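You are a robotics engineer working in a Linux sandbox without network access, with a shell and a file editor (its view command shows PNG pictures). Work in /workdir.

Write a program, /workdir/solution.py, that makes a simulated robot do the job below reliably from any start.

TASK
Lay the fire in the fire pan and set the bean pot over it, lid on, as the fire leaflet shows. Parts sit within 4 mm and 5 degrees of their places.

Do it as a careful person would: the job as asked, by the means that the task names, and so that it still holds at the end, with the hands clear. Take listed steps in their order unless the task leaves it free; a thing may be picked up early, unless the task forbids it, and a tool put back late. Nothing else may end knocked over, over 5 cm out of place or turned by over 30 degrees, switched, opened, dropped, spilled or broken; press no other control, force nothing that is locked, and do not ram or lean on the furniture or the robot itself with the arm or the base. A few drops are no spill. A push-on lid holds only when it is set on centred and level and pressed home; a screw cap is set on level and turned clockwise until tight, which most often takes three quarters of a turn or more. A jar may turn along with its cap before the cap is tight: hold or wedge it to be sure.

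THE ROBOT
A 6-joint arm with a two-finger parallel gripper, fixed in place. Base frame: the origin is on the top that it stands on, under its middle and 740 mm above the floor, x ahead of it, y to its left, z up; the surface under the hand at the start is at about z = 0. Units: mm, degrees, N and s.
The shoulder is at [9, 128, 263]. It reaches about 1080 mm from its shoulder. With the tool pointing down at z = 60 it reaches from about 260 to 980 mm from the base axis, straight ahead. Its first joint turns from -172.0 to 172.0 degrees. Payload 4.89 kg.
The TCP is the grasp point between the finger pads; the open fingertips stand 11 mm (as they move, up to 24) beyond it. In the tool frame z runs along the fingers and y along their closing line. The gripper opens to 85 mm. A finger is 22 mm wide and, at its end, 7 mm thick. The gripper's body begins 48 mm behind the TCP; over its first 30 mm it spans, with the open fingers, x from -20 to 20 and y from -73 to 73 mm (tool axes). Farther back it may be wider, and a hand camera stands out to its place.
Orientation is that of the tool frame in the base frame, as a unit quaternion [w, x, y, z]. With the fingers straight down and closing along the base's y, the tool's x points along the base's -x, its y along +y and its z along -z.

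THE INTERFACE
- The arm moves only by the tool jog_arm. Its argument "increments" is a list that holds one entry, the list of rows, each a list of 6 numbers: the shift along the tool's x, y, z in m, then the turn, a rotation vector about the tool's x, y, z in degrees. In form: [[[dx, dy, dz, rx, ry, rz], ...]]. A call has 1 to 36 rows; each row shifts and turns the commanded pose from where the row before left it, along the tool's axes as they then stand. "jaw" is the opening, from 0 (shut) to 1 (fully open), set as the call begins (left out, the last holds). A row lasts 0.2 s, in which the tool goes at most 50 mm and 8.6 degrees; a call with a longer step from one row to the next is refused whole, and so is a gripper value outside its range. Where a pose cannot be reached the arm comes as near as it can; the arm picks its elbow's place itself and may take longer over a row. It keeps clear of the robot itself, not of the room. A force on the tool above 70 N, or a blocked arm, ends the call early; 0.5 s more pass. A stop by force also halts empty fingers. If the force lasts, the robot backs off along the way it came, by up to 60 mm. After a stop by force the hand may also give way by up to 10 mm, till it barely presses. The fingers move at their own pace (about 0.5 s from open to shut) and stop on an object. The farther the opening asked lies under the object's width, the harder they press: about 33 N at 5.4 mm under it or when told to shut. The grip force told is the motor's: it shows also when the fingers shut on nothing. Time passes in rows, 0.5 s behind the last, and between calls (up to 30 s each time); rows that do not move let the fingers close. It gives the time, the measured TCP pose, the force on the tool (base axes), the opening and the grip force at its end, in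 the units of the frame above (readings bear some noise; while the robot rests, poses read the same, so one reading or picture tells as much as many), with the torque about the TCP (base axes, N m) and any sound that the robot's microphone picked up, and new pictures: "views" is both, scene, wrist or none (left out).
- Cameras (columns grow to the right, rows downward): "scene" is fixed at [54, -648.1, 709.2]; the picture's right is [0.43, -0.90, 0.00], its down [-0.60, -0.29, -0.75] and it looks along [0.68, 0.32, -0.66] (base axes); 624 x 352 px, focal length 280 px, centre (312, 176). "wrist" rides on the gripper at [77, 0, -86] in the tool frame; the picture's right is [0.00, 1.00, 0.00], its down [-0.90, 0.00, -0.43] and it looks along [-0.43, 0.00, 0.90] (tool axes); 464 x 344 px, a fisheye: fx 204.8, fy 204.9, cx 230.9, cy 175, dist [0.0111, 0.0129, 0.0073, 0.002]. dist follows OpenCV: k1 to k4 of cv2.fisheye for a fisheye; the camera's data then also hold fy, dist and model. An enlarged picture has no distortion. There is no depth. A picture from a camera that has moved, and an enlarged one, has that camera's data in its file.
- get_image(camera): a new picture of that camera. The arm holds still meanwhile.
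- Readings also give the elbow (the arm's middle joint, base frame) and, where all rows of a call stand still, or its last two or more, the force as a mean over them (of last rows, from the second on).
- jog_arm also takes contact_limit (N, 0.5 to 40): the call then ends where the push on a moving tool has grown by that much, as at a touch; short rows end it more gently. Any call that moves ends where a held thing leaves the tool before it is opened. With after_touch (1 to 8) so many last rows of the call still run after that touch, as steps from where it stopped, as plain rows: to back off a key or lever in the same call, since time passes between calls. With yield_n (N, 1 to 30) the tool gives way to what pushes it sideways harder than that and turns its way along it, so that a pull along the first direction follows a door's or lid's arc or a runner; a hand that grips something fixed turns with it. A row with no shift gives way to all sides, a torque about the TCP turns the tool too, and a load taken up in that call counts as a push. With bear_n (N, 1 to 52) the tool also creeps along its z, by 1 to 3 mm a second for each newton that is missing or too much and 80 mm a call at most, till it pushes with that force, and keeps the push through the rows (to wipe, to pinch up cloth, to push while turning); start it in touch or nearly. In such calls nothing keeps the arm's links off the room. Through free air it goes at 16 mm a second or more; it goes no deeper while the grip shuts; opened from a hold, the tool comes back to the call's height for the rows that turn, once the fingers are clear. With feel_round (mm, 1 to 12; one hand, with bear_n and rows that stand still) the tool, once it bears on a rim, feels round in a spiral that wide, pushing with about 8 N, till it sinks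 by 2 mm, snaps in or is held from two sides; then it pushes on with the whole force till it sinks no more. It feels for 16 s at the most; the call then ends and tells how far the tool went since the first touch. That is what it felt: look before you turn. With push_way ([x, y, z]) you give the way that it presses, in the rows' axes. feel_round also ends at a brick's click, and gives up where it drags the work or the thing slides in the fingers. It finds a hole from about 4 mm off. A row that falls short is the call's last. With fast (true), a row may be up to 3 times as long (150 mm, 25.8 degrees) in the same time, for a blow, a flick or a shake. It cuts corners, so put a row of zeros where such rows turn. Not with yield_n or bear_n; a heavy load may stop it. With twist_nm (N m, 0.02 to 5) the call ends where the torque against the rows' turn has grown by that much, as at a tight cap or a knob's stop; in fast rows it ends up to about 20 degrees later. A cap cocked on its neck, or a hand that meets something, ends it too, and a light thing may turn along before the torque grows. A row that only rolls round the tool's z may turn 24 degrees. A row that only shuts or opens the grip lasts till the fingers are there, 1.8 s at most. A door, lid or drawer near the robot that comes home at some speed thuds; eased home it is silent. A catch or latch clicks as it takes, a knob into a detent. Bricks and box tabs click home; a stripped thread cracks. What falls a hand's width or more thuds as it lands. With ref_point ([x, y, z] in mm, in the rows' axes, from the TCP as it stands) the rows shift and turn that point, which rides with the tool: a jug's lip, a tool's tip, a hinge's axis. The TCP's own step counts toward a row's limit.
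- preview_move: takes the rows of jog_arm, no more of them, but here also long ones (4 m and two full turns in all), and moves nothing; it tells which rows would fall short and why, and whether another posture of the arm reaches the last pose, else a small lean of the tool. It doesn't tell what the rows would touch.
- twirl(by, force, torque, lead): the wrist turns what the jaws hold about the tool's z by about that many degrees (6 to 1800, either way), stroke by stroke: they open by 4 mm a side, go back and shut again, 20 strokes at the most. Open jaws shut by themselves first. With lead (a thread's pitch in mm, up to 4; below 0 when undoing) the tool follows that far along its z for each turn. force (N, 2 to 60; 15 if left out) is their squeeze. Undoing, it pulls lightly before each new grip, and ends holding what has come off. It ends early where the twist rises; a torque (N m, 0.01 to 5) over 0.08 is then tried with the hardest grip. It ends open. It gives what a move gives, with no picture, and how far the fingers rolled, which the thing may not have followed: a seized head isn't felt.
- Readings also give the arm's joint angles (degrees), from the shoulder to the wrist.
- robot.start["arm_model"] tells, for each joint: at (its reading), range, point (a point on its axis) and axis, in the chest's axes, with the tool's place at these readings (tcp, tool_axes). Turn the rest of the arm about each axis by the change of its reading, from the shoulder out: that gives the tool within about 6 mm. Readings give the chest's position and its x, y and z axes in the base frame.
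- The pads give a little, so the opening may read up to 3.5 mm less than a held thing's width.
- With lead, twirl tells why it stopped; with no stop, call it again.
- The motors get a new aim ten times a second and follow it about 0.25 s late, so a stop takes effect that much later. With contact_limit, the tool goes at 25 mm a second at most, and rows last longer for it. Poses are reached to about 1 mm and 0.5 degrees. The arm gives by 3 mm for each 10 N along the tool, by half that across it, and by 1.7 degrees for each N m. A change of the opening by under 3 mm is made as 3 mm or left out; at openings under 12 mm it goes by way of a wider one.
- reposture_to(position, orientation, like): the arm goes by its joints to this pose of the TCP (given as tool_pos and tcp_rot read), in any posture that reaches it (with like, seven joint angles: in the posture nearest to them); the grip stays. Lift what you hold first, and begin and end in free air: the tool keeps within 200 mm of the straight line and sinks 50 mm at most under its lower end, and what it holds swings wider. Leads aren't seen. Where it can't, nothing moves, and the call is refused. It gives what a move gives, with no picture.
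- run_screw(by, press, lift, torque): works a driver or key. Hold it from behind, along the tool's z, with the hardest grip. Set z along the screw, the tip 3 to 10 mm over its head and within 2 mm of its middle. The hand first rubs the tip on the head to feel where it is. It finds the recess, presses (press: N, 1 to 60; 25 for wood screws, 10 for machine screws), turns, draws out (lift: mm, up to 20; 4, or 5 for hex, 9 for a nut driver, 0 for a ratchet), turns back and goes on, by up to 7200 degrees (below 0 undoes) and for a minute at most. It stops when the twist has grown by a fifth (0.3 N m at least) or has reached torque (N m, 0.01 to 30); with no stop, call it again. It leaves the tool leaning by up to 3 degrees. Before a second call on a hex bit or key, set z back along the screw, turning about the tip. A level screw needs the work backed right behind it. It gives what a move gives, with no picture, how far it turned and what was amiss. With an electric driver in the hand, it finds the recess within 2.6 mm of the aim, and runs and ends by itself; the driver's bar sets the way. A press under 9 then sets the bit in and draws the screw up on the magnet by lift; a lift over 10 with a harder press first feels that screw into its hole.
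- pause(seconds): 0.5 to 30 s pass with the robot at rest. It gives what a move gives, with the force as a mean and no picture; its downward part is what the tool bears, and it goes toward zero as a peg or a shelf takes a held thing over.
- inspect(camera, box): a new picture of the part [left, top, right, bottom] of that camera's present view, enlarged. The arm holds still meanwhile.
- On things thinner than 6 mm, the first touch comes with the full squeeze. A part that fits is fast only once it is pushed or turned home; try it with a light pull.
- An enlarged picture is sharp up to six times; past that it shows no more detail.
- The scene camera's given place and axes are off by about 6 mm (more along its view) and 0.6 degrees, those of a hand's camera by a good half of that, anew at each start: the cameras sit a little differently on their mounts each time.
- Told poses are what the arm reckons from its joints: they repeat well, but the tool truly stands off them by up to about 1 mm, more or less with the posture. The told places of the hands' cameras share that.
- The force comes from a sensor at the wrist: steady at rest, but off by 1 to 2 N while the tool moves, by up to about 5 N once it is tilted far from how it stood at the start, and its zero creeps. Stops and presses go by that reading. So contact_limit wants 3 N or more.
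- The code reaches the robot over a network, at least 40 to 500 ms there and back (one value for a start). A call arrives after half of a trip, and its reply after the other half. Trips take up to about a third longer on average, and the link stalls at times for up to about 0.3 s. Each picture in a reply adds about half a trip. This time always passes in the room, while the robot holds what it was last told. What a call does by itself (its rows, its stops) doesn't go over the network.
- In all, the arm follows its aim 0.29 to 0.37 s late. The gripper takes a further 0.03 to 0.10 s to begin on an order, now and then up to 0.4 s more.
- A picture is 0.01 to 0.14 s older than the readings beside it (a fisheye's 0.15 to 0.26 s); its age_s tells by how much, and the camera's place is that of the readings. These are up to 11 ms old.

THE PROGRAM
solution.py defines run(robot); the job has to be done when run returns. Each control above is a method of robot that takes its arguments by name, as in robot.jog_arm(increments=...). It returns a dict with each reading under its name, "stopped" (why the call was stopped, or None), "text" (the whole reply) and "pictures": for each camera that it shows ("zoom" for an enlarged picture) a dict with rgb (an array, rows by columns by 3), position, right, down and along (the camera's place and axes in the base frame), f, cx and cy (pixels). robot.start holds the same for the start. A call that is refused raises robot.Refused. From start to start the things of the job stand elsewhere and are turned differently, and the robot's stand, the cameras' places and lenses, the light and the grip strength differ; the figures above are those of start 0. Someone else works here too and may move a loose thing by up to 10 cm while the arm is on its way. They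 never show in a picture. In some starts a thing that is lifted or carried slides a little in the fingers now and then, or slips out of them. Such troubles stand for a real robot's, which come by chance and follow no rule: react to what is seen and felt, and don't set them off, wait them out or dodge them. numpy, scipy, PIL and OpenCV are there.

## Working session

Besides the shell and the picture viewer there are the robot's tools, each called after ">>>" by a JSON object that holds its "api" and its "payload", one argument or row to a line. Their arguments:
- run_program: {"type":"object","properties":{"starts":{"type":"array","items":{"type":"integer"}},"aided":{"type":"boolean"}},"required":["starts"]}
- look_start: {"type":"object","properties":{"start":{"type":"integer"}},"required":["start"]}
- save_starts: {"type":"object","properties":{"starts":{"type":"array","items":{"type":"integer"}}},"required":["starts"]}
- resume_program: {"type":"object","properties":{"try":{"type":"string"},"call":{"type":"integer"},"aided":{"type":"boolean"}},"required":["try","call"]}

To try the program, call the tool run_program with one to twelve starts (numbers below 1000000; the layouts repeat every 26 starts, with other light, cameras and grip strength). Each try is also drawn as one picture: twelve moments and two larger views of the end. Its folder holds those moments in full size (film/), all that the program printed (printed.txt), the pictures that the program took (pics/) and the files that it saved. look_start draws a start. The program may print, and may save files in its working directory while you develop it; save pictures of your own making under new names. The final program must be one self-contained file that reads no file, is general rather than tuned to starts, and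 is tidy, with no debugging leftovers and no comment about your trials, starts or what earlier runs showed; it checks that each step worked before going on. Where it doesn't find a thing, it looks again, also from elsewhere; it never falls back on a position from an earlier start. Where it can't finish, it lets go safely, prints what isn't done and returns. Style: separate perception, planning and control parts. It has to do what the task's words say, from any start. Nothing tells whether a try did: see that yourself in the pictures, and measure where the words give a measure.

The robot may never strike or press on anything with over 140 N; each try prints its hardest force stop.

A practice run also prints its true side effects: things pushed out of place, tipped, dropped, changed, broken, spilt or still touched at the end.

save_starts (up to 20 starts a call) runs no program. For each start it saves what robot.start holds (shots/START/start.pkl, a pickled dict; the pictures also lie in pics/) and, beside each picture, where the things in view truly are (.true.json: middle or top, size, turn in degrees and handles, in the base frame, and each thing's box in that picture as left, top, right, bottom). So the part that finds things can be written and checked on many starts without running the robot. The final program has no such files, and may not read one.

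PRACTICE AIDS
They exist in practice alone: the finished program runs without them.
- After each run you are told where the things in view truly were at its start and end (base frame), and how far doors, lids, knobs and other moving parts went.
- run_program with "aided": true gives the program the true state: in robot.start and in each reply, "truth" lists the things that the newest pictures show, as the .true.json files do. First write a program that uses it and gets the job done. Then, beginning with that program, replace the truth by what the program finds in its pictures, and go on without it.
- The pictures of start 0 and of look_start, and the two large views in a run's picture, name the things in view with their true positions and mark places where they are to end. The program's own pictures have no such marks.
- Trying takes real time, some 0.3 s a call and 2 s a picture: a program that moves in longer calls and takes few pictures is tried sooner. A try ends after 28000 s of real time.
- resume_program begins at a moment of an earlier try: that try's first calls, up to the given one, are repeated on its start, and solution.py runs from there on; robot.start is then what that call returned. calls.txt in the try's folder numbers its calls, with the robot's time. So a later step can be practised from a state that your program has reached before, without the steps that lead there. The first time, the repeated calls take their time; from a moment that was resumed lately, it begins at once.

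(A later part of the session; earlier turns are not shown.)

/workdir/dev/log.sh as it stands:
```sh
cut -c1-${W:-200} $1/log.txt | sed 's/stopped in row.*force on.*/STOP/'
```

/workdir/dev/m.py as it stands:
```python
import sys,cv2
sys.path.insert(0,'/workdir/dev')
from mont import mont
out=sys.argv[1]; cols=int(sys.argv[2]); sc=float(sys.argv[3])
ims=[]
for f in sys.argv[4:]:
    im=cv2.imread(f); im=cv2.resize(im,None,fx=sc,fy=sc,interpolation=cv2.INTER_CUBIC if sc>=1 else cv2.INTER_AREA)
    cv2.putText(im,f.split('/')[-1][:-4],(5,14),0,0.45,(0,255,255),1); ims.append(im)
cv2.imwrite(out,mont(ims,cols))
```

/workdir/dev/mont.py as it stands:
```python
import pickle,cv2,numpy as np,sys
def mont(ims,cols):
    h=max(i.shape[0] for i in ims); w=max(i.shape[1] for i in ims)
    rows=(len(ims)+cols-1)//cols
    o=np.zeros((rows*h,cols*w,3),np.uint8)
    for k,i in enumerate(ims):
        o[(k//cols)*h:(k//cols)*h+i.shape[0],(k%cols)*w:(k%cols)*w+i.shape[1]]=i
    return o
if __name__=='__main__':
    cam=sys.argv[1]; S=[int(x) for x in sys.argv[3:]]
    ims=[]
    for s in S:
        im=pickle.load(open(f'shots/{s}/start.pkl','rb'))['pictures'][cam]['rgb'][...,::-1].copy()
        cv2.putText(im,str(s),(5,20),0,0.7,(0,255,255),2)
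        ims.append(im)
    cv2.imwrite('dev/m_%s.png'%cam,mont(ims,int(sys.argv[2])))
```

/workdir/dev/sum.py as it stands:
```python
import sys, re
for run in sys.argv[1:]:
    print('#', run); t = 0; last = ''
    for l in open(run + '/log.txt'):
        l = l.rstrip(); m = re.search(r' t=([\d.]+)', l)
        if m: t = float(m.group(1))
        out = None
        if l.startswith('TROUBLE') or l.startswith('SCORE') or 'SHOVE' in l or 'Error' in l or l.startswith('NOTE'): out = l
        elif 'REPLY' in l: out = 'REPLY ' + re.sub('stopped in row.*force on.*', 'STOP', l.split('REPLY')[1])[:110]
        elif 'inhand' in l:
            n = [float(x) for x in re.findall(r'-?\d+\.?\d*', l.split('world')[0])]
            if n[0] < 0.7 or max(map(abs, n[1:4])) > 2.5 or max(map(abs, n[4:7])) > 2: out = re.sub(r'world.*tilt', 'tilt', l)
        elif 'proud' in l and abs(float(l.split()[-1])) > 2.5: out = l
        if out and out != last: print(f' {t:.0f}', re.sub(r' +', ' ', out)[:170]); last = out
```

>>> {"api": "run_program", "payload": {
  "starts": [0,1,18,19],
  "aided": true
}}

```text
start 0: the program ran to its end; ended at 1779 s after 788 calls; force stops 0; side effects: none; picture: runs/027_start0/film.png
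truly, at the start (base frame, mm): fire grate middle [800.0, 143.0, 18.0], turned 0.0 degrees; fire starter middle [364.0, -65.0, 27.0], turned 86.0 degrees; kindling stick middle [594.0, -77.0, 21.0], turned -48.0 degrees; kindling stick middle [483.0, -71.0, 21.0], turned 88.0 degrees; kindling stick middle [790.0, 10.0, 21.0], turned 0.0 degrees; kindling stick middle [733.0, -39.0, 21.0], turned 170.0 degrees; kindling stick middle [790.0, -88.0, 21.0], turned 0.0 degrees; kindling stick middle [1018.0, 49.0, 21.0], turned 12.0 degrees; kindling stick middle [947.0, -39.0, 21.0], turned 0.0 degrees; kindling stick middle [947.0, -88.0, 21.0], turned 0.0 degrees; steel leg middle [430.0, 33.0, 76.0], turned 0.0 degrees; steel leg middle [430.0, 88.0, 76.0], turned 0.0 degrees; steel leg middle [430.0, 143.0, 76.0], turned 0.0 degrees; steel leg middle [430.0, 198.0, 76.0], turned 0.0 degrees; pot ring middle [280.0, 123.0, 25.0], turned 0.0 degrees; blue bean pot middle [976.0, 202.0, 40.0], turned 120.0 degrees
truly, at the end (base frame, mm): fire grate middle [800.0, 143.0, 18.0], turned 0.0 degrees; fire starter middle [364.0, -65.0, 27.0], turned 86.0 degrees; kindling stick middle [594.0, -77.0, 21.0], turned -48.0 degrees; kindling stick middle [483.0, -71.0, 21.0], turned 88.0 degrees; kindling stick middle [790.0, 10.0, 21.0], turned 0.0 degrees; kindling stick middle [733.0, -39.0, 21.0], turned 170.0 degrees; kindling stick middle [790.0, -88.0, 21.0], turned 0.0 degrees; kindling stick middle [1019.0, 49.0, 20.0], turned 12.0 degrees; kindling stick middle [947.0, -39.0, 21.0], turned 0.0 degrees; kindling stick middle [947.0, -88.0, 21.0], turned 0.0 degrees; steel leg middle [399.0, 29.0, 20.0], turned 47.0 degrees; steel leg middle [678.0, 196.0,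 80.0], turned -33.0 degrees; steel leg middle [703.0, 247.0, 8.0], turned -98.0 degrees; steel leg middle [583.0, 195.0, 24.0], turned -137.0 degrees; pot ring middle [280.0, 123.0, 25.0], turned 0.0 degrees; blue bean pot middle [976.0, 202.0, 40.0], turned 120.0 degrees

start 1: the program ran to its end; ended at 692 s after 414 calls; force stops 0; side effects: none; picture: runs/027_start1/film.png
truly, at the start (base frame, mm): fire grate middle [750.0, 193.0, 18.0], turned 0.0 degrees; fire starter middle [509.0, -89.0, 15.0], turned -6.0 degrees; kindling stick middle [521.0, 22.0, 21.0], turned -177.0 degrees; kindling stick middle [419.0, -58.0, 21.0], turned 168.0 degrees; kindling stick middle [740.0, 60.0, 21.0], turned 0.0 degrees; kindling stick middle [891.0, 129.0, 21.0], turned 13.0 degrees; kindling stick middle [740.0, -38.0, 21.0], turned 0.0 degrees; kindling stick middle [945.0, 50.0, 21.0], turned 174.0 degrees; kindling stick middle [897.0, 11.0, 21.0], turned 0.0 degrees; kindling stick middle [897.0, -38.0, 21.0], turned 0.0 degrees; steel leg middle [380.0, 83.0, 76.0], turned 0.0 degrees; steel leg middle [380.0, 138.0, 76.0], turned 0.0 degrees; steel leg middle [380.0, 193.0, 76.0], turned 0.0 degrees; steel leg middle [380.0, 248.0, 76.0], turned 0.0 degrees; pot ring middle [230.0, 173.0, 25.0], turned 0.0 degrees; blue bean pot middle [902.0, 249.0, 40.0], turned -1.0 degrees
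truly, at the end (base frame, mm): fire grate middle [750.0, 193.0, 18.0], turned 0.0 degrees; fire starter middle [509.0, -89.0, 15.0], turned -6.0 degrees; kindling stick middle [521.0, 22.0, 21.0], turned -177.0 degrees; kindling stick middle [419.0, -58.0, 21.0], turned 168.0 degrees; kindling stick middle [740.0, 60.0, 21.0], turned 0.0 degrees; kindling stick middle [891.0, 129.0, 21.0], turned 13.0 degrees; kindling stick middle [740.0, -38.0, 21.0], turned 0.0 degrees; kindling stick middle [945.0, 50.0, 21.0], turned 174.0 degrees; kindling stick middle [897.0, 11.0, 21.0], turned 0.0 degrees; kindling stick middle [897.0, -38.0, 21.0], turned 0.0 degrees; steel leg middle [628.0, 80.0, 80.0], turned 1.0 degrees; steel leg middle [628.0, 246.0, 80.0], turned 20.0 degrees; steel leg middle [462.0, 246.0, 80.0], turned 16.0 degrees; steel leg middle [462.0, 80.0, 80.0], turned -30.0 degrees; pot ring middle [545.0, 163.0, 130.0], turned 0.0 degrees; blue bean pot middle [545.0, 166.0, 162.0], turned -90.0 degrees

start 18: the program ran to its end; ended at 1152 s after 634 calls; force stops 0; side effects: none; picture: runs/027_start18/film.png
truly, at the start (base frame, mm): fire grate middle [750.0, 143.0, 18.0], turned 0.0 degrees; fire starter middle [372.0, -89.0, 27.0], turned -79.0 degrees; kindling stick middle [432.0, -34.0, 21.0], turned -1.0 degrees; kindling stick middle [583.0, -137.0, 9.0], turned -6.0 degrees; kindling stick middle [740.0, 10.0, 21.0], turned 0.0 degrees; kindling stick middle [740.0, -39.0, 21.0], turned 0.0 degrees; kindling stick middle [740.0, -88.0, 21.0], turned 0.0 degrees; kindling stick middle [897.0, 10.0, 21.0], turned 0.0 degrees; kindling stick middle [928.0, -39.0, 21.0], turned 163.0 degrees; kindling stick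 middle [897.0, -88.0, 21.0], turned 0.0 degrees; steel leg middle [380.0, 33.0, 76.0], turned 0.0 degrees; steel leg middle [380.0, 88.0, 76.0], turned 0.0 degrees; steel leg middle [380.0, 143.0, 76.0], turned 0.0 degrees; steel leg middle [380.0, 198.0, 76.0], turned 0.0 degrees; pot ring middle [230.0, 123.0, 25.0], turned 0.0 degrees; blue bean pot middle [907.0, 178.0, 40.0], turned -142.0 degrees
truly, at the end (base frame, mm): fire grate middle [750.0, 143.0, 18.0], turned 0.0 degrees; fire starter middle [372.0, -89.0, 27.0], turned -79.0 degrees; kindling stick middle [432.0, -34.0, 21.0], turned -1.0 degrees; kindling stick middle [583.0, -137.0, 9.0], turned -6.0 degrees; kindling stick middle [740.0, 10.0, 21.0], turned 0.0 degrees; kindling stick middle [740.0, -39.0, 21.0], turned 0.0 degrees; kindling stick middle [740.0, -88.0, 21.0], turned 0.0 degrees; kindling stick middle [897.0, 10.0, 21.0], turned 0.0 degrees; kindling stick middle [928.0, -39.0, 21.0], turned 163.0 degrees; kindling stick middle [897.0, -88.0, 21.0], turned 0.0 degrees; steel leg middle [628.0, 31.0, 80.0], turned 15.0 degrees; steel leg middle [628.0, 196.0, 80.0], turned 28.0 degrees; steel leg middle [462.0, 196.0, 80.0], turned 23.0 degrees; steel leg middle [462.0, 30.0, 80.0], turned -169.0 degrees; pot ring middle [544.0, 113.0, 130.0], turned 0.0 degrees; blue bean pot middle [544.0, 114.0, 162.0], turned -90.0 degrees

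start 19: the program ran to its end; ended at 867 s after 479 calls; force stops 0; side effects: none; picture: runs/027_start19/film.png
truly, at the start (base frame, mm): fire grate middle [800.0, 193.0, 18.0], turned 0.0 degrees; fire starter middle [352.0, -43.0, 27.0], turned 129.0 degrees; kindling stick middle [595.0, 11.0, 21.0], turned 0.0 degrees; kindling stick middle [554.0, -74.0, 17.0], turned 166.0 degrees; kindling stick middle [790.0, 60.0, 21.0], turned 0.0 degrees; kindling stick middle [733.0, 6.0, 21.0], turned 0.0 degrees; kindling stick middle [804.0, -52.0, 21.0], turned -13.0 degrees; kindling stick middle [1008.0, 58.0, 21.0], turned -165.0 degrees; kindling stick middle [947.0, 11.0, 21.0], turned 0.0 degrees; kindling stick middle [947.0, -38.0, 21.0], turned 0.0 degrees; steel leg middle [430.0, 83.0, 76.0], turned 0.0 degrees; steel leg middle [430.0, 138.0, 76.0], turned 0.0 degrees; steel leg middle [430.0, 193.0, 76.0], turned 0.0 degrees; steel leg middle [430.0, 248.0, 76.0], turned 0.0 degrees; pot ring middle [280.0, 173.0, 25.0], turned 0.0 degrees; blue bean pot middle [951.0, 245.0, 40.0], turned 168.0 degrees
truly, at the end (base frame, mm): fire grate middle [800.0, 193.0, 18.0], turned 0.0 degrees; fire starter middle [352.0, -43.0, 27.0], turned 129.0 degrees; kindling stick middle [595.0, 11.0, 21.0], turned 0.0 degrees; kindling stick middle [554.0, -75.0, 17.0], turned 167.0 degrees; kindling stick middle [790.0, 60.0, 21.0], turned 0.0 degrees; kindling stick middle [733.0, 6.0, 21.0], turned 0.0 degrees; kindling stick middle [804.0, -52.0, 21.0], turned -13.0 degrees; kindling stick middle [1008.0, 58.0, 21.0], turned -165.0 degrees; kindling stick middle [947.0, 11.0, 21.0], turned 0.0 degrees; kindling stick middle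 [947.0, -38.0, 21.0], turned 0.0 degrees; steel leg middle [678.0, 80.0, 80.0], turned 0.0 degrees; steel leg middle [678.0, 246.0, 80.0], turned 177.0 degrees; steel leg middle [512.0, 246.0, 80.0], turned 15.0 degrees; steel leg middle [512.0, 81.0, 80.0], turned 166.0 degrees; pot ring middle [595.0, 165.0, 130.0], turned 0.0 degrees; blue bean pot middle [597.0, 162.0, 162.0], turned -91.0 degrees
```

```bash
cd /workdir && python dev/sum.py runs/027_start{1,18,19} | cut -c1-150
```

```text
# runs/027_start1
 216 NOTE INJECT ring row 13/14 at [513. 170. 171.]
 224 REPLY heard: thud
 225 TROUBLE the pot ring - it slipped out of the fingers t=224.8
 270 TROUBLE the pot ring - there is no clear way for the hand t=270.3
 270 NOTE put back
 315 TROUBLE the pot ring - there is no clear way for the hand t=314.7
 315 NOTE put back
 368 TROUBLE the pot ring - there is no clear way for the hand t=368.0
 368 NOTE put back
 409 TROUBLE the pot ring - it is no longer where it was t=409.0
 449  inhand ring share 0.71 shift [-0.71 -0.07 -1.81] rot [-2.17 6.11 -2.03] tilt 6.6 | est-true [ 1.94 -1.35 -3.34] -1.7 T8
 466  proud 5.7
 487 TROUBLE the bean pot - the pan or a part in it has been moved t=487.2
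 544 NOTE INJECT ring row 1/1 at [545. 167. 173.]
 549 TROUBLE the pot ring - it slipped out of the fingers t=549.4
 603  inhand pot share 0.91 shift [-1.22 5.33 2.72] rot [-4.24 -0.92 -0.36] tilt 4.6 | est-true [ 0.58 -1.01 -0.3 ] -0.5 T4
 652 SCORE leg 0.1/-0 leg 0.1/-0 leg 0.1/-0 leg 0.1/0 rin 0.0/0 pot 3.0/0 lid ?
# runs/027_start18
 69 TROUBLE a leg - the pan or a part in it has been moved t=68.9
 102 NOTE INJECT leg row 2/10 at [413. 102. 140.]
 108 TROUBLE a leg - it slipped out of the fingers t=108.5
 139 NOTE INJECT leg row 1/9 at [412. 103. 140.]
 146 TROUBLE a leg - it slipped out of the fingers t=146.1
 216 TROUBLE a leg - the pan or a part in it has been moved t=215.6
 296 TROUBLE a leg - the pan or a part in it has been moved t=295.9
 296 NOTE put back
 382 TROUBLE a leg - the pan or a part in it has been moved t=381.9
 422 NOTE INJECT leg row 5/6 at [450. 60. 134.]
 430 TROUBLE a leg - it slipped out of the fingers t=429.5
 430 NOTE clear [('leg', 405, 64, 33)]
 514 TROUBLE a leg - the fingers did not close on it as they should t=514.5
 539 REPLY stopped in row 5: the held thing left the tool; the commanded pose is now the measured one
 539 TROUBLE a leg - it slipped out of the fingers t=539.0
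 623 TROUBLE the pot ring - the pan or a part in it has been moved t=623.4
 669 NOTE INJECT ring row 9/14 at [389. 134. 164.]
 677 TROUBLE the pot ring - it slipped out of the fingers t=677.0
 732 NOTE INJECT ring row 1/10 at [390. 153. 92.]
 738 TROUBLE the pot ring - it slipped out of the fingers t=738.3
 789  inhand ring share 0.89 shift [ 0.06 -2.54 -1.25] rot [-0.05 0.18 0.14] tilt 0.1 | est-true [ 1.46 -0.32 0.12] 0.0 T0
 828 TROUBLE the bean pot - the pan or a part in it has been moved t=827.6
 873  inhand pot share 0.81 shift [-1.86 2.45 3.03] rot [-3.19 -1.21 -1.34] tilt 3.5 | est-true [ 2.37 -0.56 0.02] -0.7 T4
 916 TROUBLE the lid - the pan or a part in it has been moved t=916.5
 916 NOTE put back
 1003 SCORE leg 0.1/-0 leg 0.1/-0 leg 1.0/-0 leg 0.1/0 rin 1.0/0 pot 1.4/0 lid 2.4/-0
# runs/027_start19
 68 NOTE INJECT leg row 1/10 at [431. 138. 140.]
 76 TROUBLE a leg - it slipped out of the fingers t=75.8
 109 NOTE INJECT leg row 4/10 at [523. 179. 139.]
 117 TROUBLE a leg - it slipped out of the fingers t=116.6
 117 NOTE clear [('leg', 454, 171, 31)]
 169 NOTE INJECT leg row 20/40 at [538. 83. 320.]
 180 REPLY heard: thud
 181 TROUBLE a leg - it slipped out of the fingers t=181.2
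 246  inhand leg share 0.69 shift [ 0.38 -0.02 -0.17] rot [-0.18 0.1 0.08] tilt 0.2 | est-true [-0.11 -0.08 0.8 ] 0.0 T0
 308 NOTE INJECT leg row 5/10 at [554. 82. 138.]
 316 TROUBLE a leg - it slipped out of the fingers t=315.8
 368  proud 29.2
 376  proud 29.5
 411 TROUBLE a leg - the pan or a part in it has been moved t=410.7
 411 NOTE put back
 462 NOTE INJECT leg row 5/6 at [499. 108. 134.]
 471 TROUBLE a leg - it slipped out of the fingers t=470.7
 471 NOTE clear [('leg', 454, 114, 33)]
 565  inhand leg share 0.69 shift [ 0.09 -0.92 0.21] rot [ 0.05 -0.06 -0.1 ] tilt 0.1 | est-true [-0.4 0.28 1.03] -0.0 T1
 578  inhand leg share 0.67 shift [0.45 0.07 0.28] rot [ 0.03 0.03 -0.13] tilt 0.1 | est-true [-0.31 -0.33 0.21] 0.0 T1
 606  inhand ring share 0.87 shift [ 0.16 -0.18 0.61] rot [-0.51 2.85 0.71] tilt 3.0 | est-true [ 0.15 -0.32 0.2 ] -0.4 T4
 652 TROUBLE the bean pot - the pan or a part in it has been moved t=652.2
 652 NOTE put back
 714  inhand pot share 0.94 shift [ 0.62 -4.37 3.02] rot [ 3.91 -0.84 -0.99] tilt 3.8 | est-true [-0.72 0.75 0.38] 1.3 T4
 759 REPLY stopped in row 4: the held thing left the tool; the commanded pose is now the measured one
 759 TROUBLE the lid - it slipped out of the fingers t=758.7
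 811 SCORE leg 0.1/-0 leg 0.1/-0 leg 0.1/0 leg 1.0/-0 rin 2.0/0 pot 2.2/-1 lid ?
```

```bash
cd /workdir && python dev/sum.py runs/027_start0 | cut -c1-150 | head -60
```

```text
# runs/027_start0
 63 NOTE INJECT leg row 1/10 at [429. 87. 140.]
 70 TROUBLE a leg - it slipped out of the fingers t=69.6
 100 NOTE INJECT leg row 7/10 at [616. 169. 140.]
 107 TROUBLE a leg - it slipped out of the fingers t=107.1
 140 NOTE INJECT leg row 2/2 at [678. 195. 137.]
 146 TROUBLE a leg - it slipped out of the fingers t=146.4
 339 NOTE INJECT leg row 4/10 at [523. 163. 138.]
 346 TROUBLE a leg - it slipped out of the fingers t=346.0
 549 NOTE INJECT leg row 4/5 at [646. 190. 132.]
 556 TROUBLE a leg - it slipped out of the fingers t=555.9
 796  proud 28.6
 803  proud 28.9
 809  proud 28.8
 820  proud -3.2
 824 TROUBLE a leg - it does not lie true t=824.1
 1059  inhand leg share 0.85 shift [16.33 -0.1 -0.3 ] rot [-0.36 8.84 0.04] tilt 8.9 | est-true [ 1.38 -1.1 -0.35] 0.0 T9
 1076  proud 32.0
 1078  inhand leg share 0.83 shift [11.08 -0.67 -1.09] rot [ 0.15 6.19 -0.11] tilt 6.2 | est-true [ 1.19 -1.03 -1.64] 0.0 T6
 1082  proud 30.7
 1084  inhand leg share 0.79 shift [10.24 -0.48 -3.34] rot [ 0.43 5.97 -0.19] tilt 5.9 | est-true [ 2.04 -0.34 -1.48] -0.0 T5
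 1089  proud 31.0
 1091  inhand leg share 0.75 shift [11.84 -1.51 -4.73] rot [ 0.59 7.21 -0.05] tilt 7.2 | est-true [ 2.17 -0.41 -2.13] 0.0 T6
 1095  proud 30.7
 1101  proud 31.4
 1108  proud 31.1
 1109  inhand leg share 0.82 shift [ 9.89 -0.43 -6.06] rot [0.32 5.61 0.07] tilt 5.5 | est-true [ 1.96 -0.22 -0.97] -0.0 T4
 1114  proud 31.3
 1120  proud 31.9
 1134 TROUBLE a leg - it does not lie true t=1134.4
 1380  inhand leg share 0.82 shift [ 7.32 -0.27 0.79] rot [ 0.26 4.4 -0.06] tilt 4.5 | est-true [ 1.14 -1.44 -0.91] 0.0 T4
 1384  proud 30.8
 1386  inhand leg share 0.81 shift [11.58 -0.78 -0.3 ] rot [ 0.19 6.76 -0.1 ] tilt 6.8 | est-true [ 2.54 -1.58 -2.65] -0.0 T6
 1391  proud 29.9
 1393  inhand leg share 0.78 shift [10.11 0.1 -2.89] rot [ 0.12 5.32 -0.07] tilt 5.3 | est-true [ 1.78 -1.11 -2. ] -0.0 T5
 1398  proud 30.3
 1400  inhand leg share 0.79 shift [12.41 0.14 -5.61] rot [-0.23 6.55 0.02] tilt 6.3 | est-true [ 1.4 -1.52 -0.15] 0.0 T6
 1404  proud 31.8
 1406  inhand leg share 0.77 shift [ 7.93 0.58 -2.88] rot [-0. 5.08 0.25] tilt 5.0 | est-true [ 1.58 -0.86 -1.36] -0.0 T4
 1410  proud 31.1
 1412  inhand leg share 0.79 shift [ 9.17 0.15 -5.73] rot [-0.17 5.62 -0. ] tilt 5.4 | est-true [ 1.58 -0.83 -0.75] -0.0 T4
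 1417  proud 31.6
 1419  inhand leg share 0.76 shift [ 8.94 -0.22 -7.06] rot [ 0.04 5.5 -0.14] tilt 5.4 | est-true [ 1.36 -0.75 0.28] 0.0 T5
 1423  proud 32.2
 1425  inhand leg share 0.77 shift [ 8.87 -0.27 -7.47] rot [ 0.02 6.65 -0.13] tilt 6.8 | est-true [ 0.75 -0.84 0.11] 0.0 T5
 1429  proud 32.0
 1431  inhand leg share 0.78 shift [ 6.33 -0.67 -7.72] rot [ 0.13 4.24 -0.29] tilt 4.0 | est-true [ 0.07 -0.94 0.77] -0.0 T4
 1436  proud 32.6
 1438  inhand leg share 0.77 shift [ 5.12 -0.05 -6.79] rot [0.3 4.07 0.06] tilt 4.0 | est-true [-0.8 -0.14 0.8 ] -0.0 T4
 1442  proud 32.1
 1444 TROUBLE a leg - it does not go into its place t=1443.5
 1444 NOTE put back
 1699  proud 26.2
 1701  inhand leg share 0.76 shift [28.4 -0.62 -0.68] rot [ 0.3 16.31 -0.11] tilt 16.3 | est-true [ 7.72 -1.67 -4.62] 0.0 T21
 1708  proud 20.8
 1710  inhand leg share 0.77 shift [ 31.42 -1.31 -15.32] rot [ 0.44 17.97 -0.24] tilt 17.9 | est-true [ 2.19 -1.14 -2.04] -0.0 T17
 1715  proud 24.3
 1718  inhand leg share 0.62 shift [ 19.86 -0.19 -18.86] rot [ 0.22 14.82 0.02] tilt 14.7 | est-true [ 6.51 -2.87 -0.97] 0.0 T19
 1724  proud 18.5
 1726  inhand leg share 0.65 shift [-0.58 0.75 -0.39] rot [-0.03 0.04 0.03] tilt 0.4 | est-true [11.47 -2.57 0.97] 0.0 T10
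```

```bash
cd /workdir && grep -h "side False" runs/027_start{0,1,18,19}/log.txt | cut -c1-150; echo; W=170 sh dev/log.sh runs/027_start1 | awk '/INJECT ring row 13/{f=1} f' | grep -v "touch\|drift" | head -48
```

```text
  [71] side False pan 0.50/599 leg 0.29/70 leg 0.56/95 leg 0.63/88 rin 0.27/551
  [3] side False pan 0.40/553
  [19] side False pan 0.37/627 leg 0.24/120
  [34] side False pan 0.38/629 leg 0.22/120 leg 0.02/120
  [48] side False pan 0.38/622 leg 0.22/120 leg 0.01/120 leg 0.08/120
  [80] side False pan 0.37/610 leg 0.23/120 leg -0.06/88 leg 0.04/120 leg 0.06/119
  [108] side False pan 0.39/558 leg -0.03/80 leg 0.06/84 leg 0.37/89 rin 0.24/552
  [123] side False pan 0.40/558 leg 0.02/84 leg 0.35/89 rin 0.32/333 pot 0.26/288
  [139] side False pan 0.41/558 leg 0.32/89 rin 0.31/332 pot 0.36/180 lid 0.23/201
  [43] side False pan 0.55/612 leg 0.55/55 leg 0.43/120 leg 0.39/120
  [75] side False pan 0.56/598 leg 0.34/85 leg 0.27/91 leg 0.68/91 rin 0.74/423

NOTE INJECT ring row 13/14 at [513. 170. 171.]
    jog 1 True t=223.7 at [518.  212.2 188.1] err [-0.8   1.33 -0.3 ] w=40.4 F=[-0.8, -1.0, -0.3] REPLY heard: thud
TROUBLE the pot ring - it slipped out of the fingers t=224.8
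  [35] update 4 cpu=59 built 4 lacking 0: pot [902, 249, 40]; lid [255, -50, 30]; ring [514, 174, 36]
== ring t=238.5 cpu=59: [513.95 173.63  32.44] yaw 1.9 tilt 0.1 grip at [ -0.   -42.    19.32] lean 0 open 32 joints [474.31 128.49  -2.18]
  [36] confirm ring True [513.99 173.71  32.44] yaw 1.9 tilt 0.0 sup [0.92] | est-true [0.99 0.71 0.44] -0.1 T0
  [37] confirm ring True [514.15 173.89  32.44] yaw 1.9 tilt 0.0 sup [0.92, 0.95] | est-true [1.15 0.89 0.44] -0.1 T0
    shut 1 True t=267.7 at [515.1 132.4  51.6] err [-1.1   0.98 -0.63] w=17.6 F=[-0.4, -0.1, -0.5]
  [38] side True pan 0.43/273 leg 0.00/0 leg 0.00/0 leg 0.69/120 leg 0.32/7
TROUBLE the pot ring - there is no clear way for the hand t=270.3
NOTE put back
  [42] update 4 cpu=69 built 4 lacking 0: pot [902, 249, 40]; lid [255, -50, 30]; ring [514, 174, 36]
== ring t=293.5 cpu=69: [514.15 173.89  32.44] yaw 1.9 tilt 0.0 grip at [42.   -0.   19.32] lean 0 open 32 joints [526.21 119.92 -87.15]
  [43] confirm ring True [513.72 174.72  32.44] yaw 1.4 tilt 0.0 sup [0.93] | est-true [0.72 0.72 0.44] 0.4 T0
  [44] confirm ring True [513.56 174.55  32.44] yaw 1.4 tilt 0.0 sup [0.92, 0.94] | est-true [0.56 0.55 0.44] 0.4 T0
    shut 1 True t=312.1 at [554.5 175.6  51.1] err [-1.85  0.96 -0.66] w=17.6 F=[-2.7, -2.1, 0.0]
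  [45] side True pan 0.51/369 leg 0.00/0 leg 0.71/80 leg 0.72/46 leg 0.73/108
TROUBLE the pot ring - there is no clear way for the hand t=314.7
NOTE put back
  [49] update 4 cpu=85 built 4 lacking 0: pot [902, 249, 40]; lid [255, -50, 30]; ring [515, 176, 36]
== ring t=337.6 cpu=85: [515.22 176.12  32.44] yaw 0.5 tilt 0.0 grip at [42.   -0.   19.32] lean 0 open 32 joints [527.63 119.68  94.38]
  [50] confirm ring True [516.85 175.51  32.44] yaw -0.2 tilt 0.0 sup [0.48] | est-true [ 2.85  0.51 -3.56] -1.2 T9
  [51] confirm ring True [515.39 173.85  32.44] yaw 0.4 tilt 0.0 sup [0.36, 0.52] | est-true [ 1.39 -1.15 -3.56] -0.6 T9
    shut 1 True t=365.4 at [556.5 175.   51.7] err [-1.76  2.07  0.57] w=18.4 F=[-1.0, 0.3, -0.4]
  [52] side True pan 0.46/370 leg 0.00/0 leg 0.73/89 leg 0.75/34 leg 0.76/111
TROUBLE the pot ring - there is no clear way for the hand t=368.0
NOTE put back
  [56] update 4 cpu=101 built 4 lacking 0: pot [902, 249, 40]; lid [255, -50, 30]; ring [517, 176, 36]
== ring t=391.3 cpu=102: [516.55 175.83  32.44] yaw 1.3 tilt 0.0 grip at [-0.   42.   19.32] lean 0 open 32 joints [505.04 123.45   8.89]
  [57] confirm ring False [516.55 175.83  32.44] yaw 1.3 tilt 0.0 sup [0.48] | est-true [ 0.55  0.83 -2.56] 0.3 T9
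TROUBLE the pot ring - it is no longer where it was t=409.0
  [61] update 4 cpu=115 built 4 lacking 0: pot [902, 249, 40]; lid [255, -50, 30]; ring [517, 176, 36]
== ring t=422.5 cpu=115: [516.78 175.83  32.44] yaw 1.2 tilt 0.0 grip at [-0.   42.   19.32] lean 0 open 32 joints [505.29 123.41   8.96]
  [62] confirm ring True [516.64 175.76  32.44] yaw 1.2 tilt 0.0 sup [0.51] | est-true [ 0.64  0.76 -2.56] 0.2 T9
  [63] confirm ring True [519.13 174.49  32.44] yaw 0.3 tilt 0.0 sup [0.24, 0.49] | est-true [ 3.13 -0.51 -2.56] -0.7 T9
    shut 1 True t=448.6 at [518.3 217.   51.8] err [-1.45  1.88  0.27] w=18.0 F=[-0.1, 0.3, -1.5]
  [64] side True pan 0.49/413 leg 0.00/0 leg 0.61/19 leg 0.67/120 leg 0.74/106
  [65] side True pan 0.52/606 leg 0.48/43 leg 0.63/119 leg 0.69/120 leg 0.72/118
  inhand ring share 0.71 shift [-0.71 -0.07 -1.81] rot [-2.17  6.11 -2.03] world [545.51 165.81 171.69] yaw 2.3 tilt 6.6 | est-true [ 1.94 -1.35 -3.34] -1.7 T8
  inhand ring share 0.80 shift [ 0.24  1.26 -0.62] rot [-0.37  0.05 -0.27] world [545.03 165.41 154.55] yaw 0.3 tilt 0.5 | est-true [ 2.05 -0.61 -2.45] -0.7 T3
  proud 5.7
  [68] LAID ring True share 0.43 off [0.2  1.81] yaw 1.3 | est-true [ 1.94 -0.18 -9.  ] -0.6 T6
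== pot t=469.3 cpu=118: [902.26 249.13  12.  ] yaw 89.6 tilt 0.0 grip at [41.14 23.75 62.3 ] lean 0 open 18 joints [868.81  42.99 -18.93]
  [69] confirm pot True [902.6  250.41  12.  ] yaw 89.8 tilt 0.0 sup [0.89] | est-true [0.6  1.41 0.  ] 0.8 T0
  [70] confirm pot True [903.12 250.    12.  ] yaw 90.4 tilt 0.0 sup [0.81, 0.93] | est-true [1.12 1.   0.  ] 1.4 T0
    shut 1 True t=483.7 at [879.  291.6  75.3] err [-0.59  1.52  1.  ] w=4.4 F=[-1.9, -2.5, 1.8]
  [71] side False pan 0.50/599 leg 0.29/70 leg 0.56/95 leg 0.63/88 rin 0.27/551
TROUBLE the bean pot - the pan or a part in it has been moved t=487.2
```

```bash
cd /workdir && W=190 sh dev/log.sh runs/027_start0 | awk '/INJECT leg row 2\/2/{f=1} f' | grep -v "drift" | sed 's/ring \[.*lid \[[^]]*\]//' | head -64
```

```text
NOTE INJECT leg row 2/2 at [678. 195. 137.]
TROUBLE a leg - it slipped out of the fingers t=146.4
  [] update 4 cpu=53 built 0 lacking 1: ; leg [430, 32, 76]; leg [430, 142, 76]; leg [430, 197, 76]; pot [976, 201, 40]
  [] update 4 cpu=75 built 0 lacking 1: ; leg [430, 197, 76]; pot [976, 201, 40]; leg [430, 32, 76]; leg [430, 142, 76]
  [] update 4 cpu=96 built 0 lacking 1: ; pot [976, 201, 40]; leg [430, 32, 76]; leg [430, 198, 76]; leg [430, 143, 76]
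  [] update 4 cpu=115 built 0 lacking 1: ; pot [976, 201, 40]; leg [430, 32, 76]; leg [430, 198, 76]; leg [430, 143, 76]
  [] update 4 cpu=134 built 0 lacking 1: ; leg [430, 32, 76]; leg [430, 198, 76]; pot [976, 201, 40]; leg [430, 143, 76]
== leg t=307.8 cpu=134: [429.71 142.65  12.  ] yaw -0.1 tilt 0.0 grip at [ -0.     0.   116.24] lean 0 open 36 joints [396.33 138.17   1.39]
  [10] confirm leg True [429.97 142.95  12.  ] yaw -0.1 tilt 0.0 sup [0.88] | est-true [ 0.11 -0.05  0.  ] 0.0 T0
  [11] confirm leg True [430.61 142.18  12.  ] yaw -0.1 tilt 0.0 sup [0.68, 0.91] | est-true [ 0.75 -0.82  0.  ] -0.0 T0
    touch 10 True t=338.0 at [430.1 142.2 128.6] err [-0.87  0.77  0.36] w=36.8 F=[0.7, -0.1, 0.9]
    shut 1 True t=339.0 at [430.1 142.2 128.8] err [-0.87  0.77  0.56] w=19.7 F=[0.9, -0.5, 1.0]
  [12] side True pan 0.56/645
NOTE INJECT leg row 4/10 at [523. 163. 138.]
TROUBLE a leg - it slipped out of the fingers t=346.0
  [] update 4 cpu=156 built 0 lacking 2: ; leg [430, 32, 76]; leg [430, 197, 76]; pot [976, 201, 40]
  [] update 4 cpu=177 built 0 lacking 1: ; leg [430, 32, 76]; pot [976, 201, 40]; leg [430, 197, 76]; leg [523, 163, 76]
  [] update 4 cpu=198 built 0 lacking 1: ; leg [430, 197, 76]; pot [976, 201, 40]; leg [430, 32, 76]; leg [522, 163, 76]
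  [] update 4 cpu=225 built 0 lacking 1: ; leg [430, 197, 76]; pot [976, 201, 40]; leg [430, 32, 76]; leg [522, 163, 76]
  [] update 4 cpu=251 built 0 lacking 1: ; leg [430, 197, 76]; leg [430, 32, 76]; pot [976, 201, 40]; leg [523, 165, 76]
== leg t=509.9 cpu=251: [522.85 164.68  12.  ] yaw -0.1 tilt 0.0 grip at [ -0.     0.   116.24] lean 0 open 36 joints [491.33 123.5    3.81]
  [13] confirm leg True [522.89 166.05  12.  ] yaw -0.1 tilt 0.0 sup [0.9] | est-true [ 1.03  3.05 -4.  ] 0.0 T0
  [14] confirm leg True [524.7  162.49  12.  ] yaw -0.1 tilt 0.0 sup [0.09, 0.91] | est-true [ 2.85 -0.51 -4.  ] -0.0 T0
    touch 11 True t=547.7 at [524.9 163.2 127.1] err [-0.99  1.66 -1.28] w=36.5 F=[0.4, -0.1, 0.8]
    shut 1 True t=548.8 at [524.9 163.3 127.4] err [-0.99  1.76 -0.98] w=19.7 F=[0.3, -0.3, 1.6]
  [15] side True pan 0.56/641
NOTE INJECT leg row 4/5 at [646. 190. 132.]
TROUBLE a leg - it slipped out of the fingers t=555.9
  [] update 4 cpu=278 built 0 lacking 1: ; leg [430, 197, 76]; leg [430, 32, 76]; pot [976, 201, 40]; leg [644, 189, 76]
  [] update 4 cpu=308 built 0 lacking 1: ; leg [430, 197, 76]; leg [430, 32, 76]; pot [976, 201, 40]; leg [643, 190, 76]
  [] update 4 cpu=338 built 0 lacking 1: ; leg [430, 197, 76]; leg [430, 32, 76]; pot [976, 201, 40]; leg [644, 191, 76]
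  [] update 4 cpu=367 built 0 lacking 1: ; leg [430, 197, 76]; pot [976, 201, 40]; leg [430, 32, 76]; leg [643, 190, 76]
  [] update 4 cpu=393 built 0 lacking 1: ; leg [430, 197, 76]; leg [430, 32, 76]; pot [976, 201, 40]; leg [643, 190, 76]
== leg t=745.2 cpu=393: [642.85 189.89  12.  ] yaw -0.1 tilt 0.0 grip at [ -0.     0.   116.24] lean 0 open 36 joints [613.07 102.93   5.47]
  [16] confirm leg True [644.15 191.66  12.  ] yaw -0.1 tilt 0.0 sup [0.86] | est-true [ 1.3   1.66 -4.  ] 0.0 T0
  [17] confirm leg True [645.7  189.32  12.  ] yaw -0.1 tilt 0.0 sup [0.18, 0.9] | est-true [ 2.84 -0.68 -4.  ] -0.0 T0
    touch 10 True t=782.1 at [645.4 189.6 127.6] err [-1.35  1.51 -1.28] w=36.0 F=[0.5, 0.8, 0.7]
    shut 1 True t=783.2 at [645.4 189.6 127.7] err [-1.35  1.51 -1.18] w=19.7 F=[0.0, 0.0, 0.6]
  [18] side True pan 0.58/642
  [19] side True pan 0.58/645
  inhand leg share 0.82 shift [-0.51 -0.46 -0.45] rot [-0.1   0.13 -0.  ] world [676.21 195.86  71.65] yaw -0.2 tilt 0.2 | est-true [ 3.5  -0.37 -3.35] 0.0 T0
    touch 2 True t=791.7 at [676.7 196.8 171.1] err [-2.29  1.2  -1.35] w=19.7 F=[-0.1, 0.0, -0.3]
  inhand leg share 0.82 shift [ 0.19 -0.34 -0.1 ] rot [ 0.12  0.12 -0.04] world [677.41 196.22  56.15] yaw -0.2 tilt 0.3 | est-true [ 4.84 -0.88 -3.85] -0.0 T3
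    touch 1 True t=794.2 at [677.2 196.  166.7] err [-1.66  0.84 -0.59] w=19.7 F=[-0.1, 0.1, 0.2]
    touch 29 False t=796.3 at [677.6 196.2 159.6] err [-0.73  0.68 34.46] w=19.7 F=[0.7, 0.5, 0.1]
  proud 28.6
    touch 1 True t=798.5 at [676.9 197.1 171.3] err [-1.33  1.61 -0.25] w=19.7 F=[0.3, -0.1, -1.6]
  inhand leg share 0.82 shift [-0.29 -0.65 -0.28] rot [0.27 0.05 0.03] world [678.85 195.18  56.55] yaw -0.2 tilt 0.6 | est-true [ 7.7  -1.24 -3.45] 0.0 T5
    touch 1 True t=800.8 at [676.  196.2 166.1] err [-2.11  1.18 -0.16] w=19.7 F=[0.5, 0.4, -0.9]
    touch 28 False t=802.9 at [676.7 196.5 159.7] err [-2.09  1.06 34.93] w=19.7 F=[-0.2, 0.0, 0.9]
  proud 28.9
    touch 1 True t=805.1 at [676.4 196.6 171.3] err [-2.19  1.49  0.03] w=19.7 F=[-0.2, -0.1, -0.6]
  inhand leg share 0.83 shift [ 0.38 -0.13 -0.09] rot [0.11 0.14 0.02] world [677.84 195.7   56.62] yaw -0.2 tilt 0.1 | est-true [ 7.97 -1.23 -3.38] 0.0 T5
    touch 1 True t=807.4 at [679.1 195.9 166.2] err [-1.54  0.89  0.01] w=19.7 F=[-0.3, 0.8, -0.3]
    touch 28 False t=809.4 at [679.4 196.  159.5] err [-0.6   0.4  34.81] w=19.7 F=[-0.1, 0.4, 0.9]
  proud 28.8
    touch 1 True t=811.6 at [676.7 196.  170.9] err [-1.59  0.4  -0.29] w=19.7 F=[1.1, -0.1, -1.4]
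  inhand leg share 0.83 shift [ 0.11  0.09 -0.34] rot [ 0.08  0.07 -0.01] world [678.02 195.09  56.56] yaw -0.2 tilt 0.2 | est-true [ 8.24 -0.76 -3.44] -0.0 T6
    touch 1 True t=813.9 at [674.  197.  165.6] err [-2.26  1.06 -0.25] w=19.7 F=[0.1, 0.1, 0.4]
    touch 28 False t=820.4 at [674.9 197.1 127.1] err [-2.04  1.72  2.74] w=19.7 F=[0.9, 0.3, 1.2]
  proud -3.2
  [25] LAID leg False share 0.86 off [-4.01  1.4 ] yaw 0.0 | est-true [ 6.89 -0.43  0.  ] -0.0 T9
TROUBLE a leg - it does not lie true t=824.1
  [] update 4 cpu=431 built 0 lacking 1: ; leg [430, 197, 76]; leg [430, 32, 76]; pot [976, 201, 40]; leg [674, 197, 80]
```

```bash
cd /workdir && W=200 sh dev/log.sh runs/027_start0 | awk '/TROUBLE a leg - it does not lie true t=824/{f=1} f' | grep -v "drift\|touch\|side" | sed 's/ring \[.*lid \[[^]]*\]//' | sed -n '6,14p;28,42p'; echo; grep -h "LAID" runs/02[1367]*/log.txt runs/01[6789]*/log.txt | grep share | awk '{k=$3; s=$6; if ($4=="True") {n[k]++; a[k]=a[k]" "s}} END {for (k in a) print k, a[k]}' | while read k r; do echo $k $(echo $r | tr ' ' '\n' | sort -n | awk '{v[NR]=$1} END {print NR, v[1], v[2], v[3], v[4], "med", v[int(NR/2)]}'); done
```

```text
  [] update 4 cpu=549 built 0 lacking 1: ; leg [430, 198, 76]; leg [430, 32, 76]; leg [674, 197, 80]; pot [976, 201, 40]
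== leg t=1021.5 cpu=549: [673.74 196.57  16.  ] yaw -0.2 tilt 0.0 grip at [ -0.     0.   116.24] lean 0 open 36 joints [644.52  97.     5.97]
  [26] confirm leg True [673.79 197.    16.  ] yaw -0.2 tilt 0.0 sup [0.67] | est-true [6.93 0.   0.  ] -0.0 T9
  [27] confirm leg True [673.83 196.29  16.  ] yaw -0.2 tilt 0.0 sup [0.59, 0.88] | est-true [ 6.98 -0.71  0.  ] 0.0 T9
    shut 1 True t=1059.4 at [674.4 196.  132.1] err [ 0.08 -0.29 -0.14] w=19.7 F=[0.4, -0.5, 0.7]
  inhand leg share 0.85 shift [16.33 -0.1  -0.3 ] rot [-0.36  8.84  0.04] world [660.4  195.43  72.44] yaw -0.0 tilt 8.9 | est-true [ 1.38 -1.1  -0.35] 0.0 T9
  inhand leg share 0.81 shift [-0.24  0.47 -0.04] rot [-0.07  0.02 -0.03] world [676.92 195.75  72.61] yaw 0.1 tilt 0.1 | est-true [ 1.98 -0.33 -0.39] 0.0 T1
  inhand leg share 0.82 shift [ 0.18 -0.15 -0.16] rot [0.04 0.12 0.02] world [678.02 195.21  55.84] yaw 0.1 tilt 0.1 | est-true [ 4.21 -0.83 -0.16] -0.0 T4
  proud 32.0
  proud 31.9
  inhand leg share 0.78 shift [ 0.04 -0.12 -0.12] rot [ 0.01  0.09 -0.04] world [677.7  194.76  56.31] yaw 0.0 tilt 0.1 | est-true [ 6.73 -0.14  0.31] -0.0 T5
  proud -0.4
  [42] LAID leg False share 0.78 off [-2.9   2.51] yaw 0.0 | est-true [ 8.99 -0.32  0.  ] -0.0 T8
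TROUBLE a leg - it does not lie true t=1134.4
  [] update 4 cpu=591 built 0 lacking 1: ; leg [430, 198, 76]; leg [430, 32, 76]; pot [976, 201, 40]; leg [673, 198, 80]
  [] update 4 cpu=625 built 0 lacking 1: ; leg [430, 197, 76]; leg [430, 32, 76]; pot [976, 201, 40]; leg [673, 198, 80]
  [] update 4 cpu=659 built 0 lacking 1: ; pot [976, 201, 40]; leg [430, 198, 76]; leg [430, 32, 76]; leg [673, 198, 80]
  [] update 4 cpu=690 built 0 lacking 1: ; pot [976, 201, 40]; leg [430, 198, 76]; leg [430, 32, 76]; leg [673, 198, 80]
  [] update 4 cpu=718 built 0 lacking 2: ; leg [430, 198, 76]; leg [430, 32, 76]; pot [976, 201, 40]
== leg t=1330.0 cpu=718: [430.    32.18  12.  ] yaw -0.1 tilt 0.0 grip at [ -0.     0.   116.24] lean 0 open 36 joints [371.49 141.85  13.88]
  [43] confirm leg True [430.62  32.9   12.  ] yaw -0.1 tilt 0.0 sup [0.91] | est-true [ 0.77 -0.1   0.  ] -0.0 T0
  [44] confirm leg True [430.45  31.71  12.  ] yaw -0.1 tilt 0.0 sup [0.67, 0.91] | est-true [ 0.59 -1.29  0.  ] -0.0 T0
    shut 1 True t=1369.4 at [430.4  31.7 127.7] err [-0.84  0.45 -1.38] w=19.7 F=[-1.2, 0.7, 0.4]
  inhand leg share 0.79 shift [ 0.51 -0.88 -0.  ] rot [-0.03  0.18 -0.12] world [677.22 196.21  72.1 ] yaw 15.3 tilt 0.4 | est-true [ 2.27 -1.19  0.1 ] -0.0 T2

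leg 25 0.69 0.77 0.82 0.89 med 0.92
lid 4 0.90 0.91 0.93 0.93 med 0.91
ring 4 0.43 0.90 0.91 0.92 med 0.90
pot 4 0.89 0.91 0.93 0.94 med 0.91
starter 5 0.90 0.94 0.94 0.95 med 0.94
stick 59 0.73 0.75 0.75 0.78 med 0.89
grate 5 0.91 0.92 0.93 0.94 med 0.92
```

```bash
cd /workdir && python dev/m.py pics/a.jpg 3 0.8 runs/027_start18/d003_side.jpg runs/027_start18/d048_side.jpg runs/027_start18/d139_side.jpg runs/027_start19/d043_side.jpg runs/027_start19/d075_side.jpg runs/027_start1/d071_side.jpg
```

```text
(no output)
```

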